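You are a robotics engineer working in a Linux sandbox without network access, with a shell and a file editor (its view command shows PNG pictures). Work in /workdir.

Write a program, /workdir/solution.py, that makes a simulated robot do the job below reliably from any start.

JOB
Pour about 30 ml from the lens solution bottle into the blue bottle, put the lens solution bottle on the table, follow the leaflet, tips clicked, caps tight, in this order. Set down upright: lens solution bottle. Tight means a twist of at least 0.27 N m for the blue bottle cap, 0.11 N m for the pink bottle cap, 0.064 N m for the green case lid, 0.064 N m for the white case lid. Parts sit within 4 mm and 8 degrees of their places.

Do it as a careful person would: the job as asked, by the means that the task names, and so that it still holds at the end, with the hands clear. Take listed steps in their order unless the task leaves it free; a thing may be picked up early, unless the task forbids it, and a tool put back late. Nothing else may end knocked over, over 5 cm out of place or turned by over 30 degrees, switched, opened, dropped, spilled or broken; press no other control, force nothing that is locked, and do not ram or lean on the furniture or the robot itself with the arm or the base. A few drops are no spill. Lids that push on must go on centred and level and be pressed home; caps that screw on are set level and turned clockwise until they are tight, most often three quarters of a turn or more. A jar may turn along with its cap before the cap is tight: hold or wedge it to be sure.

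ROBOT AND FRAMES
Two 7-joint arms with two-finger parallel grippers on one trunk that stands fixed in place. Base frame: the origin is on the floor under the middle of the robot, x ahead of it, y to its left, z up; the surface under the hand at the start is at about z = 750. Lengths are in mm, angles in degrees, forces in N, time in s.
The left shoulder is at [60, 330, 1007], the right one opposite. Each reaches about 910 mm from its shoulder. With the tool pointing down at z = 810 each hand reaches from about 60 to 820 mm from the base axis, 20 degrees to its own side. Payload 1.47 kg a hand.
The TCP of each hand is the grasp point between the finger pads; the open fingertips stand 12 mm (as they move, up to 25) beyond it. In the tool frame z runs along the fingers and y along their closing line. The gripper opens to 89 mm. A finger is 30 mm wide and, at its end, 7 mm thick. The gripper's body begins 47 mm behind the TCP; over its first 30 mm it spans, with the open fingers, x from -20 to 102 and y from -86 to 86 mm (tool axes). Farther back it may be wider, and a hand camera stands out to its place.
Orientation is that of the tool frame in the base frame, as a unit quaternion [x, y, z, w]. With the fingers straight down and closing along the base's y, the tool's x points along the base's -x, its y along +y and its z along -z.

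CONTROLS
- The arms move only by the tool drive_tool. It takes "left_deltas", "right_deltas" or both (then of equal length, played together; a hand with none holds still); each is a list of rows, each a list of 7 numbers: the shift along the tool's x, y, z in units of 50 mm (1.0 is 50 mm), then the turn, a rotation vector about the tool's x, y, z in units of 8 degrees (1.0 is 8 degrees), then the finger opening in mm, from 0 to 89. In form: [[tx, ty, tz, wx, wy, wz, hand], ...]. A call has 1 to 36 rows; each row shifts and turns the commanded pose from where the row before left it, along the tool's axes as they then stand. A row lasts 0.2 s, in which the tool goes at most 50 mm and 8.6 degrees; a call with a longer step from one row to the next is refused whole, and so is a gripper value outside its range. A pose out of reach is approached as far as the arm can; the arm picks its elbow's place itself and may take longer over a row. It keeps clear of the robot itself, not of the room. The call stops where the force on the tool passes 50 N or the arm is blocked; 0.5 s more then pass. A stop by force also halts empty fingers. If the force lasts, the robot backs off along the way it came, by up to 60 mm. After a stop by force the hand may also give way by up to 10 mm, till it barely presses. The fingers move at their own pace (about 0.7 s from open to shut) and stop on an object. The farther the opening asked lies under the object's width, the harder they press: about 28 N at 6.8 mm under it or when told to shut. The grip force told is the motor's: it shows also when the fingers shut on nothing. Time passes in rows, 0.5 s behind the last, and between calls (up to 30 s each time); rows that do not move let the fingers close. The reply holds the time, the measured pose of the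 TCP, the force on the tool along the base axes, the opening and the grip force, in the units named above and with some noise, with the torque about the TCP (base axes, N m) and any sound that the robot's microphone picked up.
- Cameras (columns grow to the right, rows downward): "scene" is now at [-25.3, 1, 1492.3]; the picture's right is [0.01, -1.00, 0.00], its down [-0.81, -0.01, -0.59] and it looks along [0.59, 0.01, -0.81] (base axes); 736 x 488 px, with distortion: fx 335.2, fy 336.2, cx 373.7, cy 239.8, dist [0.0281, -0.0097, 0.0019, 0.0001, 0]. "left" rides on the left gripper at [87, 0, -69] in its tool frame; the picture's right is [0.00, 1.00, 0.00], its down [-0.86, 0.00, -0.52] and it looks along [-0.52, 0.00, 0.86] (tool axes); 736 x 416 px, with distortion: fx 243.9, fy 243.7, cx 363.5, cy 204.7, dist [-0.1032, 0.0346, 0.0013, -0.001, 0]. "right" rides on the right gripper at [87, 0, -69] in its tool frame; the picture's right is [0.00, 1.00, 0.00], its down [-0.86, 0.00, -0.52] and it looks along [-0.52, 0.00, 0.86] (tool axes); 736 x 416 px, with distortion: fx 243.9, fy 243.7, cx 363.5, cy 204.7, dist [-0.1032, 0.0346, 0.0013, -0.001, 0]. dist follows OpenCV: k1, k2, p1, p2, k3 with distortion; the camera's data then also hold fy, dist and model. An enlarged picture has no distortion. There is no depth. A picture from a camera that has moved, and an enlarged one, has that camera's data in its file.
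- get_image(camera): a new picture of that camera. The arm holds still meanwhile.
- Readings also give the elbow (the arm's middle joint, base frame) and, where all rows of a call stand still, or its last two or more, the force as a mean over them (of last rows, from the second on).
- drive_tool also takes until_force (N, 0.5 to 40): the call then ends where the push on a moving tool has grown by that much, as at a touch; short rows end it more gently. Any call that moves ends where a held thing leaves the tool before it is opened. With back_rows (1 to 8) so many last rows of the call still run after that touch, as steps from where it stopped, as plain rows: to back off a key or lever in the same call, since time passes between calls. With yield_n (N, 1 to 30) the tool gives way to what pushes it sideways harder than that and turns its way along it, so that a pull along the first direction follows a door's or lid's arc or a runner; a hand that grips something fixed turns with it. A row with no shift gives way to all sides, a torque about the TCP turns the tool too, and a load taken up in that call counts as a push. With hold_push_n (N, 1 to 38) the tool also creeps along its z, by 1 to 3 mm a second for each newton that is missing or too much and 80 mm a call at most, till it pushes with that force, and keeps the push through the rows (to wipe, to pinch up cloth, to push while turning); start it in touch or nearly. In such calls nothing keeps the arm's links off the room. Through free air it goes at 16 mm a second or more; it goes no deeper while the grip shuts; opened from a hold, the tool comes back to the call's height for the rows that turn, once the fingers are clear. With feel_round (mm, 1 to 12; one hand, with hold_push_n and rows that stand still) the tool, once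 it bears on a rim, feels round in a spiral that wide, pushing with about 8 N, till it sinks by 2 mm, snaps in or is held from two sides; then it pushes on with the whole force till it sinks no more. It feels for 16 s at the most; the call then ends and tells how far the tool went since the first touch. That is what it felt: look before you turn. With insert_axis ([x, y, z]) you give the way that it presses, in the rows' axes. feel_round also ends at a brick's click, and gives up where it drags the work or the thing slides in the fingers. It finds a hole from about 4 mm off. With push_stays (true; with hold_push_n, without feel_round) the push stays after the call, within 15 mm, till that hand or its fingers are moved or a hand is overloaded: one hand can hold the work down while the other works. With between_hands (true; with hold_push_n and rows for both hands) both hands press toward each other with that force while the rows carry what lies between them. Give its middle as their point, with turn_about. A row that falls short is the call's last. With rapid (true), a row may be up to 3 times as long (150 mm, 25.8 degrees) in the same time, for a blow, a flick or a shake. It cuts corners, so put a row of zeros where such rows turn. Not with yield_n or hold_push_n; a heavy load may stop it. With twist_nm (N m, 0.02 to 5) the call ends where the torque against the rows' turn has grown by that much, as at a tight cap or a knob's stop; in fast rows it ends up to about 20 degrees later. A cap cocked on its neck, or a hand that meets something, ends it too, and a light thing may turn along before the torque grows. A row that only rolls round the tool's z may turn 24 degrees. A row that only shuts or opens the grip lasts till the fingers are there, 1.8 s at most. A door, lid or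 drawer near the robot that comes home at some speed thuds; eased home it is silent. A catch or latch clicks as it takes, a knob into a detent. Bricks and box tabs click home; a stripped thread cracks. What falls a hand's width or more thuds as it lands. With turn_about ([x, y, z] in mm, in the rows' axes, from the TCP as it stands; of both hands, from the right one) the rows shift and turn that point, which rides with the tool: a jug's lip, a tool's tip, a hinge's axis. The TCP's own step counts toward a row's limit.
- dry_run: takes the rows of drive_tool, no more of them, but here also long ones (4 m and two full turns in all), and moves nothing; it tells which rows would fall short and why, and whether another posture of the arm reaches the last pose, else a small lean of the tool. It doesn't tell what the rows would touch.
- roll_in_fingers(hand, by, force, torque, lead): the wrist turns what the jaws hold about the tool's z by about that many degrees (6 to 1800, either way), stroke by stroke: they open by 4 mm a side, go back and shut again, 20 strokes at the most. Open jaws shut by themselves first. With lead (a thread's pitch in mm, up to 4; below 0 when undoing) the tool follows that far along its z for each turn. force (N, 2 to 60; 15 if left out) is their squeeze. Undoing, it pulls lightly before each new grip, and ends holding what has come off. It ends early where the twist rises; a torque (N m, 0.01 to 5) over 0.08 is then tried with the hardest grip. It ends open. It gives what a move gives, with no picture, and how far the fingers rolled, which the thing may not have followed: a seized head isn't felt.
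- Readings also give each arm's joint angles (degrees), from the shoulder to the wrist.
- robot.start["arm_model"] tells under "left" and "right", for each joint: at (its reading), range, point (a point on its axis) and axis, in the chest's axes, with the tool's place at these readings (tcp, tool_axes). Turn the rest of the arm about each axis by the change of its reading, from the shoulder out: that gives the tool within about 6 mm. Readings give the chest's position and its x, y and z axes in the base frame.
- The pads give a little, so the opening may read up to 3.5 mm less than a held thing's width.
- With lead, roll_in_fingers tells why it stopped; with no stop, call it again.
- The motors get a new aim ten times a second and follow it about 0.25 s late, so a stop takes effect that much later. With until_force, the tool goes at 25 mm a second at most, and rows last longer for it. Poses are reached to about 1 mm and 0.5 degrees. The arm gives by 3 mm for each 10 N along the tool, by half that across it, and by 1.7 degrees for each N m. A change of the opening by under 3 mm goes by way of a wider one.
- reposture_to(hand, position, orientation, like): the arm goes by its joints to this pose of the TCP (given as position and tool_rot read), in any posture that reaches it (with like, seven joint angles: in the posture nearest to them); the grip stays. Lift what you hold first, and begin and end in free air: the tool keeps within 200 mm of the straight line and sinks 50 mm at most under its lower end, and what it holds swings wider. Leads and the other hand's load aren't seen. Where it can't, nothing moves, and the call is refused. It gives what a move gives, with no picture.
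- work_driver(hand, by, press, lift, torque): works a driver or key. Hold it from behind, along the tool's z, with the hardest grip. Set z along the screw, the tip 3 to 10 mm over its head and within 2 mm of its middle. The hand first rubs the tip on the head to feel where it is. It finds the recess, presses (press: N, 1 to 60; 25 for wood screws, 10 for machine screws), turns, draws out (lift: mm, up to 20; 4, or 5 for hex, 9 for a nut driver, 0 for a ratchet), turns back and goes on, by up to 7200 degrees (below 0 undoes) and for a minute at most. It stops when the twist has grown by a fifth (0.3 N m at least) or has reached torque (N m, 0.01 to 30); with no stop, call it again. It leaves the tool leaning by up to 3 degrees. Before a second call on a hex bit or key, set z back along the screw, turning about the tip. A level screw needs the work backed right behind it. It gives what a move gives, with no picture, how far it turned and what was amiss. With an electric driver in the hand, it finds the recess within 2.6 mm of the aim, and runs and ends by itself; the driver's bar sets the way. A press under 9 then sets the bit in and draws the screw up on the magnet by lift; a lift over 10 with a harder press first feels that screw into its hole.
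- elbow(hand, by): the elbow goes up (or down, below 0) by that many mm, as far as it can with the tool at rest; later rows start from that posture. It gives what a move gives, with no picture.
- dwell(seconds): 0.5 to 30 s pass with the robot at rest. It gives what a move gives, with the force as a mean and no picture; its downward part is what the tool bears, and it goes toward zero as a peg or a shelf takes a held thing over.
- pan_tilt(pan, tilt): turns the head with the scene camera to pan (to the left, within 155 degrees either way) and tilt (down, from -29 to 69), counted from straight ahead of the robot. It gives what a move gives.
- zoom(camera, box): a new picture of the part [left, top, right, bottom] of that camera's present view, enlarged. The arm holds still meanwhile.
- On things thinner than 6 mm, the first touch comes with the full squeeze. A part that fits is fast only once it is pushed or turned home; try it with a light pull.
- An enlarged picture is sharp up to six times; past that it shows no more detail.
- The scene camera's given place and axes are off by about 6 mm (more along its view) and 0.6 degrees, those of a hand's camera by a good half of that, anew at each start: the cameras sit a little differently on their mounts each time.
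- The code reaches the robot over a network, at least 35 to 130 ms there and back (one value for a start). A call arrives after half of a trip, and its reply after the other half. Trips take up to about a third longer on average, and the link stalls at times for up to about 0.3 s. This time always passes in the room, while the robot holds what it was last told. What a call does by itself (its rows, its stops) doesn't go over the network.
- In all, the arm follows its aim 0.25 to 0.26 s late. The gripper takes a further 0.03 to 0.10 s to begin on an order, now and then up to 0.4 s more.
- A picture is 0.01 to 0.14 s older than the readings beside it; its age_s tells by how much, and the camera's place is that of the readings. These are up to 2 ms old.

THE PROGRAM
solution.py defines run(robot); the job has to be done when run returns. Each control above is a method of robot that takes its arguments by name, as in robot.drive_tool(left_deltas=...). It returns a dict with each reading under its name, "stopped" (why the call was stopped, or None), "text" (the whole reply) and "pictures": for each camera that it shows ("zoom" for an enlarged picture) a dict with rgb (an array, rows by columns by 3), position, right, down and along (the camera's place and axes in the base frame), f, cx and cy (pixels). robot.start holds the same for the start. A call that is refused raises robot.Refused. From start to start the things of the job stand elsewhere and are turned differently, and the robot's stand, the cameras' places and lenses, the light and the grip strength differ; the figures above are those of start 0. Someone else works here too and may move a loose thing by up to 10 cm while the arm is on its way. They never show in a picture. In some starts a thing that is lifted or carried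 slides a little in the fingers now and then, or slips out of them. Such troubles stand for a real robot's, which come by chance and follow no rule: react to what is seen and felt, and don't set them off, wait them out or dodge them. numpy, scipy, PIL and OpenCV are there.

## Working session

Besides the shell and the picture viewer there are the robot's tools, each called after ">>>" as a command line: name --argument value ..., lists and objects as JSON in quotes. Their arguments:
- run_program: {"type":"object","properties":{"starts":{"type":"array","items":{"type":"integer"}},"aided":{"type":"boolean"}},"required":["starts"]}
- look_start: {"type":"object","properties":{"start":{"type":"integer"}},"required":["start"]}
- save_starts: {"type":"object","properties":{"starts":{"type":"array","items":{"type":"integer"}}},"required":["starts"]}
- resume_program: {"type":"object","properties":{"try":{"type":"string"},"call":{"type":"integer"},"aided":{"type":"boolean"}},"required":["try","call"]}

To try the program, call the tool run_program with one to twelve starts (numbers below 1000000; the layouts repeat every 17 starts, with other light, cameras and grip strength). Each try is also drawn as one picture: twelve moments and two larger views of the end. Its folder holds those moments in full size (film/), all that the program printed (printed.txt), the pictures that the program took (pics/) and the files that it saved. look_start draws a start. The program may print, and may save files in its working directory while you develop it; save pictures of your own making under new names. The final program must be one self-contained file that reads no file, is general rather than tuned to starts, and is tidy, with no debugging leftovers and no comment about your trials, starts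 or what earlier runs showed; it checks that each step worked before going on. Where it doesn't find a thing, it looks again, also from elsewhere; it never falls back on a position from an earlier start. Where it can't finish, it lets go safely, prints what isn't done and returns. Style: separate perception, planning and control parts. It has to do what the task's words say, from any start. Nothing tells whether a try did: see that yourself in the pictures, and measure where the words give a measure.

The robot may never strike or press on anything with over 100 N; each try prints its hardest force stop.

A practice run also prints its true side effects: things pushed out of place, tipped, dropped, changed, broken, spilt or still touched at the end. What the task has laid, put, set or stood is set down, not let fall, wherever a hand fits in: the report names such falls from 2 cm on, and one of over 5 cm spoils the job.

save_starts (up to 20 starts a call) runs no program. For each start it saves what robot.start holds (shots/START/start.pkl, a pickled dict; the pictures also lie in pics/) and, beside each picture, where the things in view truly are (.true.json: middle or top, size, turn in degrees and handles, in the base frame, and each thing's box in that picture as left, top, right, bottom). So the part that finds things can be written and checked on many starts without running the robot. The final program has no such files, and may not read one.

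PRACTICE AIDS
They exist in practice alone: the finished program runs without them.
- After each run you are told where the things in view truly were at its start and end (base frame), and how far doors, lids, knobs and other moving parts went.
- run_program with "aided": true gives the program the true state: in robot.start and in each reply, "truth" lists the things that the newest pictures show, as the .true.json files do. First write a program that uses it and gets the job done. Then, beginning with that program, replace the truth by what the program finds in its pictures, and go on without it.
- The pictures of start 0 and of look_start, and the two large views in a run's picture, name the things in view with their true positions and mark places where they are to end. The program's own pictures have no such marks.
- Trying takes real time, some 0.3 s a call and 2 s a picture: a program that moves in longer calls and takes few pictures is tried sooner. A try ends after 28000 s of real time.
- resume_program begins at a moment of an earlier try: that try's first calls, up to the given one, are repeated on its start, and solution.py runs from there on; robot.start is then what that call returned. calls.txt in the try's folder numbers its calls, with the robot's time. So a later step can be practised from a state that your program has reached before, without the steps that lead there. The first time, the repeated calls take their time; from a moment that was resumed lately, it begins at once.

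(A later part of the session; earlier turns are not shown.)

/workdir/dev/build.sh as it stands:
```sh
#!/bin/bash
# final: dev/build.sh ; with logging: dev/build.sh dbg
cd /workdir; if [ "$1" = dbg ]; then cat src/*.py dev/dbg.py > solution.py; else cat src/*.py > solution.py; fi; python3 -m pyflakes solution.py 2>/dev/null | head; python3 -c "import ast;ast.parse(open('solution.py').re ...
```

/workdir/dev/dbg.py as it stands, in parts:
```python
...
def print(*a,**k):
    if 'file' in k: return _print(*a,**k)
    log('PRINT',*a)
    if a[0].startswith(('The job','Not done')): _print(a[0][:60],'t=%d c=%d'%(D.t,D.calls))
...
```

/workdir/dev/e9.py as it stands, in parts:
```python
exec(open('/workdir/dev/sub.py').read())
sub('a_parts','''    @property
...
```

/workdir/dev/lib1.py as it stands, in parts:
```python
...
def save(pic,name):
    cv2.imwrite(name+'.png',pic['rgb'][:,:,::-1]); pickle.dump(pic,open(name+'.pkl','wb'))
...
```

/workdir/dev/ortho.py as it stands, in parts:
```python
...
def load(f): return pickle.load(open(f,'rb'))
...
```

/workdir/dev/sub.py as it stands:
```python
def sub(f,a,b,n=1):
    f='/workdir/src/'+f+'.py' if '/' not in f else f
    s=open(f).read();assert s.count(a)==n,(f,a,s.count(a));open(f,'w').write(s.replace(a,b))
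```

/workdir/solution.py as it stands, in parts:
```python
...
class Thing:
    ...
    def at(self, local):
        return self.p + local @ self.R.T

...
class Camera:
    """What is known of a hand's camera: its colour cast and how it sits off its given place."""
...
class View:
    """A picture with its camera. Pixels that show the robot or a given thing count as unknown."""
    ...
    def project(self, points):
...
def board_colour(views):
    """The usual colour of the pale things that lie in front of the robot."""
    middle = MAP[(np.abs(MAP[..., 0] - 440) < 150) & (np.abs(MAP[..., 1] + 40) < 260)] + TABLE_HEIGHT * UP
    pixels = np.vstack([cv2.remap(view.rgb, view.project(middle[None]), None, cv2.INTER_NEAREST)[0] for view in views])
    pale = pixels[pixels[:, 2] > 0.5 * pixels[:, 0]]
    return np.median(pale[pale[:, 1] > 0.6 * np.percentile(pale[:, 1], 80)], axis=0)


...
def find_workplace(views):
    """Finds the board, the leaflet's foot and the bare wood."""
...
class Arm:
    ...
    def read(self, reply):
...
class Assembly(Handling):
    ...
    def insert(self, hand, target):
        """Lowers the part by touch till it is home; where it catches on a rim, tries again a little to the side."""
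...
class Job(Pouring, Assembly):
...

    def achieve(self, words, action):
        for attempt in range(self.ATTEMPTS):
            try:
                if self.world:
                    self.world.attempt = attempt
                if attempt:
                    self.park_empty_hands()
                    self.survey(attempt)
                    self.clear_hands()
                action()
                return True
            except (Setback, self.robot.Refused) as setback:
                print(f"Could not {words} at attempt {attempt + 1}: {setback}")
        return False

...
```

```bash
cd /workdir; df -h /workdir | tail -1; ls runs | sed 's/_start.*//' | uniq | tr '\n' ' '; ls runs/002* runs/003* 2>/dev/null | head -40; ls runs/002*/pics 2>/dev/null | head -30
```

```text
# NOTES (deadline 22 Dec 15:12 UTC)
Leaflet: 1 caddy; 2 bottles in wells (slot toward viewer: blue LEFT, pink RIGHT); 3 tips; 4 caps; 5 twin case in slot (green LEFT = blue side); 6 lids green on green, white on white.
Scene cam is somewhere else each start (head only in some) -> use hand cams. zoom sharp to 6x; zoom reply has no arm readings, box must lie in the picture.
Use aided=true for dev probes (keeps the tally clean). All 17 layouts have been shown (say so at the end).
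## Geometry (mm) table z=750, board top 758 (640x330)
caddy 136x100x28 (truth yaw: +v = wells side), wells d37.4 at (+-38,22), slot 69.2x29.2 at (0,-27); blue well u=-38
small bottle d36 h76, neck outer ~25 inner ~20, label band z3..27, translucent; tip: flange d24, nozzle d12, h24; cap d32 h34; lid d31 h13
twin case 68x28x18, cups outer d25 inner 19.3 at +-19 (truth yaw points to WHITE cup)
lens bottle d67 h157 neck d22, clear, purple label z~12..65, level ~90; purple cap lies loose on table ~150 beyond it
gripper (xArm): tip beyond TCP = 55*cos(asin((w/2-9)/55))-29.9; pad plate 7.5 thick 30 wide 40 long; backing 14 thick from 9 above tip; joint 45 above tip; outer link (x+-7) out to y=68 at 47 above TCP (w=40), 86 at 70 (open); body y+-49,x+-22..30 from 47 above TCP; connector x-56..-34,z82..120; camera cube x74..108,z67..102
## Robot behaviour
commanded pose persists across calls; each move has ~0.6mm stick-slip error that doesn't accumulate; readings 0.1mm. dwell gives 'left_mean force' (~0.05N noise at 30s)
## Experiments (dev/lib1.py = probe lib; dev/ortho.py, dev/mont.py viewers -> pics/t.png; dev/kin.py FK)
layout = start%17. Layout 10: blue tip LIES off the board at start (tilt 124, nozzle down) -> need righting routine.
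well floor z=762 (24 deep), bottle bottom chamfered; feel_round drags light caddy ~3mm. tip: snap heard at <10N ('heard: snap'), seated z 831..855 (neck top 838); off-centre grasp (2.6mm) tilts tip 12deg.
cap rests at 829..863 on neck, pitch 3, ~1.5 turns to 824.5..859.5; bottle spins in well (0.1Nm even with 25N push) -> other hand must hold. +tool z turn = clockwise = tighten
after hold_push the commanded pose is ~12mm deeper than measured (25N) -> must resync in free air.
POUR (run 012): left hand side grasp, camera ON TOP: Rg=Rz(az)@Ry(-(90-20))@DOWN@Rz(180), 72 above table; tip about closing axis; right cam watches at el 25. weight 2.95N, onset ~79deg, ~12ml/deg; slow flow dribbles back ~10mm along the neck. Level visible in blue bottle.
dry_run reply text: 'every row is in reach' | 'left hand would fall short: ...'. drive: '<hand> hand out of reach' in text.
/dev/vda        252G  9.2G   72G  12% /
002 003 004 005 006 007 009 010 011 012 013 014 015 016 017 018 019 020 021 022 023 024 025 026 027 028 029 030 031 033 034 035 036 037 038 039 040 041 042 043 044 045 046 047 runs/002_start6:
a.pkl
a.png
b.pkl
b.png
calls.txt
film.png
printed.txt
solution.py
z0.pkl
z0.png
z1.pkl
z1.png
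z2.pkl
z2.png
z3.pkl
z3.png
z4.pkl
z4.png

runs/003_start6:
caddy.pkl
caddy.png
caddy2.pkl
caddy2.png
calls.txt
film.png
printed.txt
solution.py
top.pkl
top.png
```

View /workdir/start0/pics/000_scene.png

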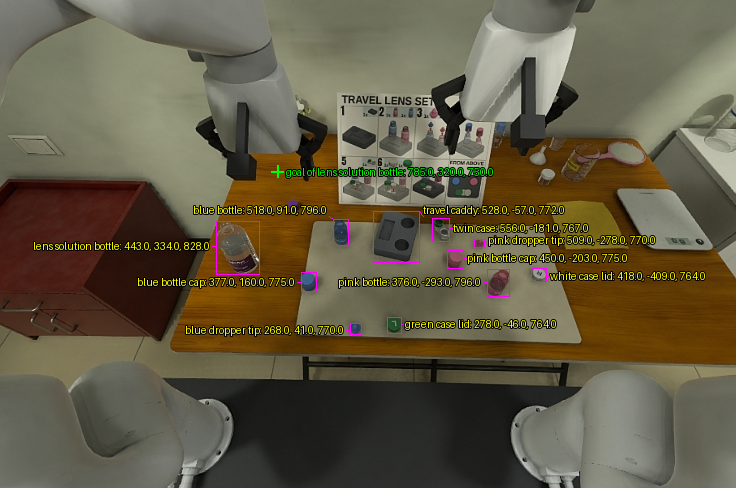

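```bash
cd /workdir; cat dev/layouts.py | head -30; ls runs/047_start34/pics | head -12; cat runs/047_start34/pics/$(ls runs/047_start34/pics | grep json | head -1); ls shots/0 shots/0/pics; python3 - <<'E'
import json,glob
d=json.load(open(sorted(glob.glob('/workdir/shots/0/pics/*scene*.true.json'))[0]))
print(type(d)); 
L=d if isinstance(d,list) else d.get('things',d)
for t in L: print(str(t)[:200])
E
```

```text
import json,glob,numpy as np
def things(s):
    T={}
    for f in glob.glob(f'/workdir/shots/{s}/pics/*.true.json')+glob.glob(f'/workdir/shots/{s+17}/pics/*.true.json'):
        for t in json.load(open(f))['things']: T.setdefault(t['name'],t)
    return T
NAMES=['lens solution bottle','travel caddy','blue bottle','pink bottle','blue dropper tip','pink dropper tip','blue bottle cap','pink bottle cap','twin case','green case lid','white case lid']
if __name__=='__main__':
    alln=set()
    for s in range(17):
        T=things(s);alln|=set(T)
        print(s,' '.join('%d,%d'%tuple(T[n]['centre'][:2])+('/%d'%T[n]['yaw'] if n in('travel caddy','twin case') else '') if n in T else '-' for n in NAMES),'|',[ (n[:7],t.get('centre',t.get('top')),t['yaw']) for n,t in T.items() if 'leaf' in n])
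    print(alln)
000_left.json
000_left.png
000_right.json
000_right.png
000_scene.json
000_scene.png
008_left.json
008_left.png
014_left.json
014_left.png
020_left.json
020_left.png
{"position": [270.8, 158.1, 1257.5], "right": [-0.0004, 1.0, -0.0003], "down": [0.8562, 0.0005, 0.5166], "along": [0.5166, -0.0001, -0.8562], "f": 243.9, "cx": 363.5, "cy": 204.7, "fy": 243.7, "dist": [-0.1032, 0.0346, 0.0013, -0.001, 0], "model": "radial", "age_s": 0.019}shots/0:
pics
start.pkl

shots/0/pics:
000_left.json
000_left.png
000_left.true.json
000_right.json
000_right.png
000_right.true.json
000_scene.json
000_scene.png
000_scene.true.json
<class 'dict'>
{'name': 'lens solution bottle', 'centre': [443.0, 334.0, 828.0], 'size': [67.0, 67.0, 157.0], 'yaw': -104.0, 'tilt': 0, 'foot_top_z': [750.0, 907.0], 'box': [216, 221, 259, 274]}
{'name': 'blue bottle', 'centre': [518.0, 91.0, 796.0], 'size': [36.0, 36.0, 76.0], 'yaw': 172.0, 'tilt': 0, 'foot_top_z': [758.0, 834.0], 'box': [333, 219, 348, 245]}
{'name': 'table', 'top': [665.0, -20.0, 750.0], 'size': [860.0, 380.0], 'yaw': -90.0}
{'name': 'travel caddy', 'centre': [528.0, -57.0, 772.0], 'size': [136.0, 100.0, 28.0], 'yaw': 166.0, 'tilt': 0, 'foot_top_z': [758.0, 786.0], 'box': [373, 211, 419, 262]}
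{'name': 'pink bottle', 'centre': [376.0, -293.0, 796.0], 'size': [36.0, 36.0, 76.0], 'yaw': -144.0, 'tilt': 0, 'foot_top_z': [758.0, 834.0], 'box': [487, 269, 509, 296]}
{'name': 'twin case', 'centre': [556.0, -181.0, 767.0], 'size': [68.0, 28.0, 18.0], 'yaw': -163.0, 'tilt': 0, 'foot_top_z': [758.0, 776.0], 'box': [432, 218, 449, 241]}
{'name': 'blue dropper tip', 'centre': [268.0, 41.0, 770.0], 'size': [24.0, 24.0, 24.0], 'yaw': -136.0, 'tilt': 0, 'foot_top_z': [758.0, 782.0], 'box': [350, 323, 361, 334]}
{'name': 'blue bottle cap', 'centre': [377.0, 160.0, 775.0], 'size': [32.0, 32.0, 34.0], 'yaw': -54.0, 'tilt': 0, 'foot_top_z': [758.0, 792.0], 'box': [301, 272, 316, 291]}
{'name': 'pink dropper tip', 'centre': [509.0, -278.0, 770.0], 'size': [24.0, 24.0, 24.0], 'yaw': -179.0, 'tilt': 0, 'foot_top_z': [758.0, 782.0], 'box': [474, 239, 484, 247]}
{'name': 'pink bottle cap', 'centre': [450.0, -203.0, 775.0], 'size': [32.0, 32.0, 34.0], 'yaw': 153.0, 'tilt': 0, 'foot_top_z': [758.0, 792.0], 'box': [447, 250, 463, 268]}
{'name': 'green case lid', 'centre': [278.0, -46.0, 764.0], 'size': [31.0, 31.0, 13.0], 'yaw': 96.0, 'tilt': 0, 'foot_top_z': [758.0, 771.0], 'box': [387, 317, 401, 333]}
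{'name': 'white case lid', 'centre': [418.0, -409.0, 764.0], 'size': [31.0, 31.0, 13.0], 'yaw': 57.0, 'tilt': 0, 'foot_top_z': [758.0, 771.0], 'box': [531, 268, 546, 281]}
```

```bash
cd /workdir; bash dev/build.sh; cat > dev/leaf.py <<'E'
import sys,glob,json,os
sys.path.insert(0,'/workdir')
import numpy as np, cv2
from PIL import Image
import solution as S
def load(f):
    d=json.load(open(f)); d['rgb']=np.array(Image.open(f[:-5]+'.png').convert('RGB')); return d
dirs={}
for d in sorted(glob.glob('/workdir/runs/04[257]_start*')):
    dirs[int(d.split('start')[1])%17]=d
print(sorted(dirs))
tiles=[]
for k in sorted(dirs):
    fs=[f for f in sorted(glob.glob(dirs[k]+'/pics/*.json')) if ('left' in f or 'right' in f) and not os.path.basename(f).startswith('000') and 'true' not in f][:6]
    cam=S.Camera(); views=[S.View(load(f),cam) for f in fs]
    cam.board_colour=S.board_colour(views)
    w=S.find_workplace(views)
    u,v=np.meshgrid(np.arange(290,-290,-1.25),np.arange(310,-10,-1.25))
    l=np.radians(25)
    P=w.leaflet.at(np.stack([v*np.sin(l),u,v*np.cos(l)],-1))
    best=None
    for vw in views:
        px=vw.project(P); ok=((px>0)&(px<np.array([736,416]))).all(-1).mean()
        sc=ok-abs(((vw.eye-w.leaflet.p)@w.leaflet.R)[1])/3000
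        if best is None or sc>best[0]: best=(sc,cv2.remap(vw.rgb,px,None,cv2.INTER_CUBIC))
    t=best[1].copy(); cv2.putText(t,str(k),(2,20),0,0.7,(255,0,0),2); tiles.append(t)
while len(tiles)%3: tiles.append(tiles[0]*0)
Image.fromarray(np.vstack([np.hstack(tiles[i:i+3]) for i in range(0,len(tiles),3)])).save('/workdir/pics/leaflets.png')
E
python3 dev/leaf.py
```

```text
[0, 1, 2, 3, 4, 5, 6, 7, 8, 9, 10, 11, 12, 13, 14, 15, 16]
```

View /workdir/pics/leaflets.png

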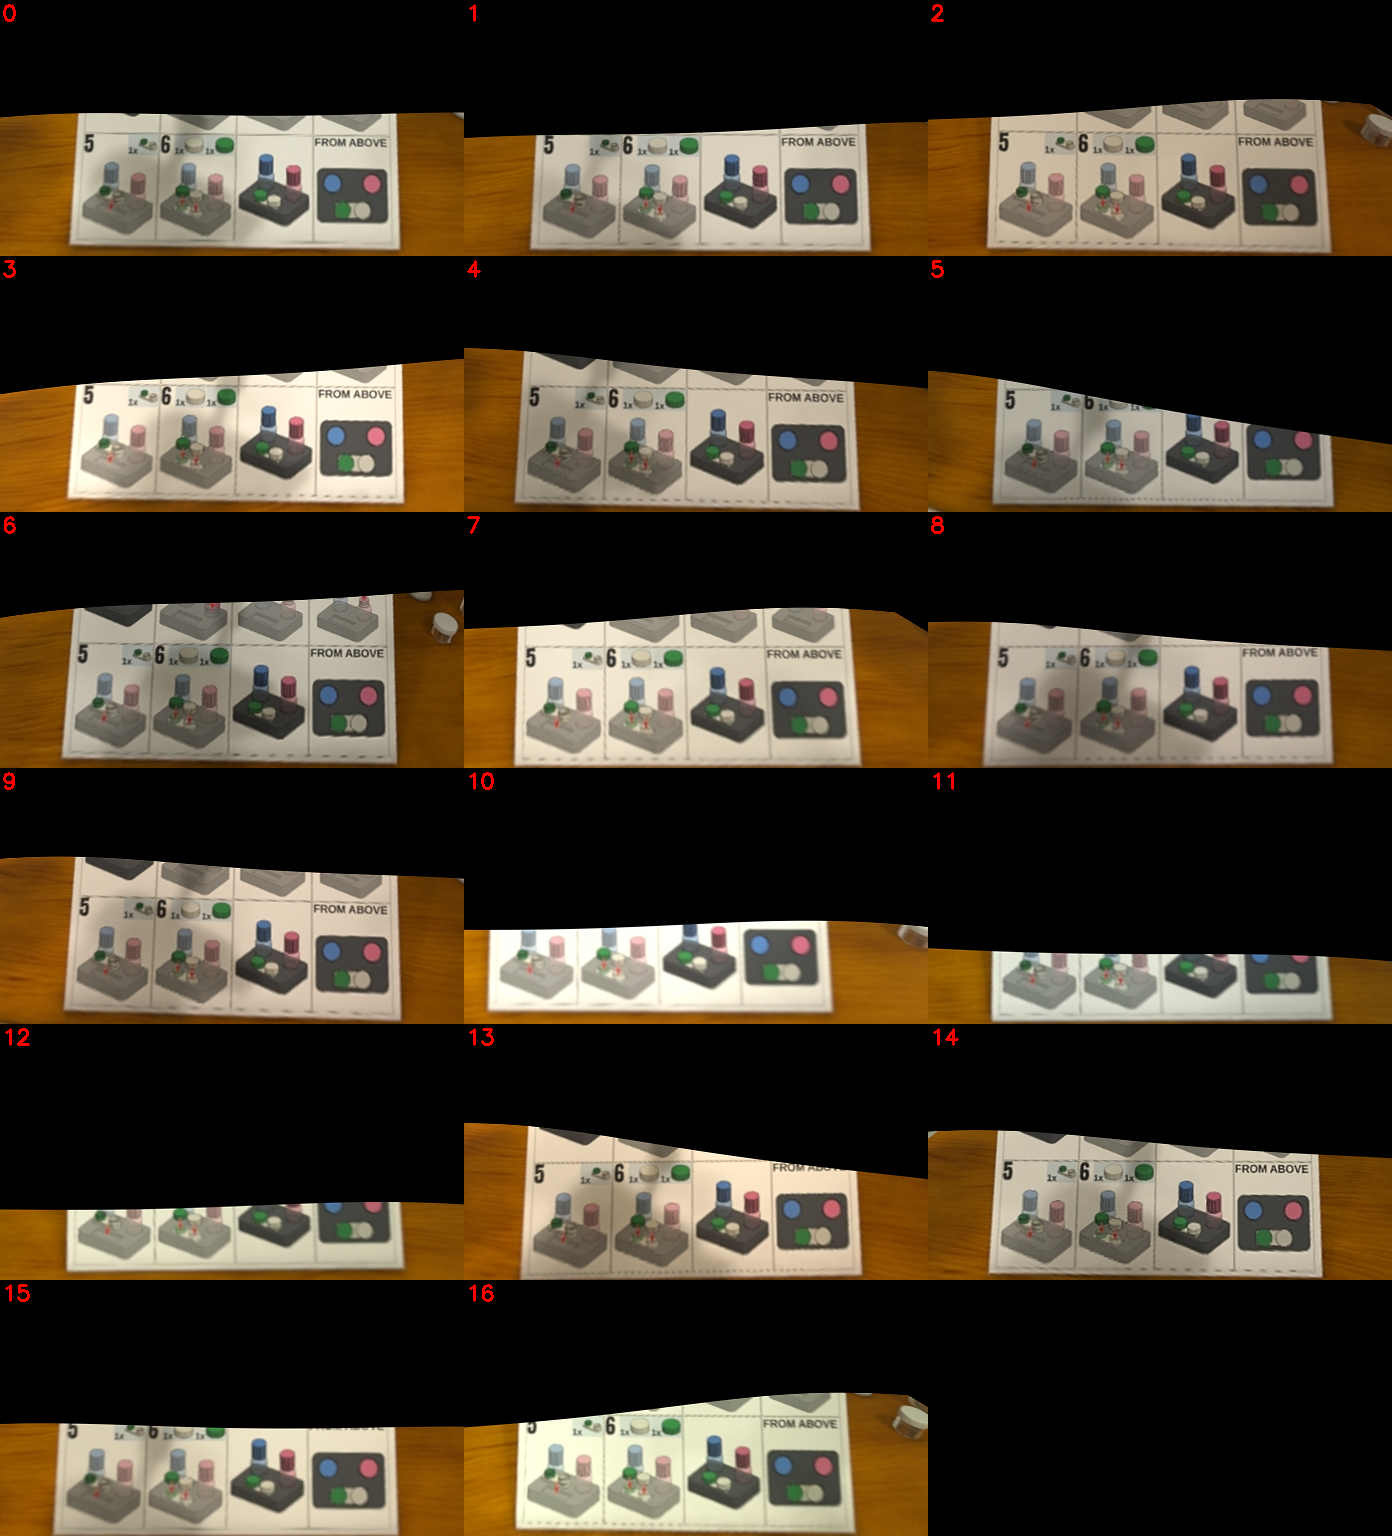

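```bash
cd /workdir; python3 - <<'E'
exec(open('/workdir/dev/sub.py').read())
sub('h_job','''    def achieve(self, words, action):
        for attempt''','''    def achieve(self, words, action):
        """Repeats a step till it works. A picture that leaves a fit without data counts as a setback, too."""
        for attempt''')
sub('h_job','except (Setback, self.robot.Refused) as setback:','except (Setback, self.robot.Refused, ValueError, cv2.error) as setback:')
E
bash dev/build.sh; tail -5 solution.py; grep -n "truth\|open(\|pickle\|dbg" solution.py; md5sum solution.py; cp solution.py dev/clean_048.py
```

```text
            self.inspect(name)


def run(robot):
    Job(robot).carry_out()
1cddc29acfa74cdeab57492fae3df7d3  solution.py
```

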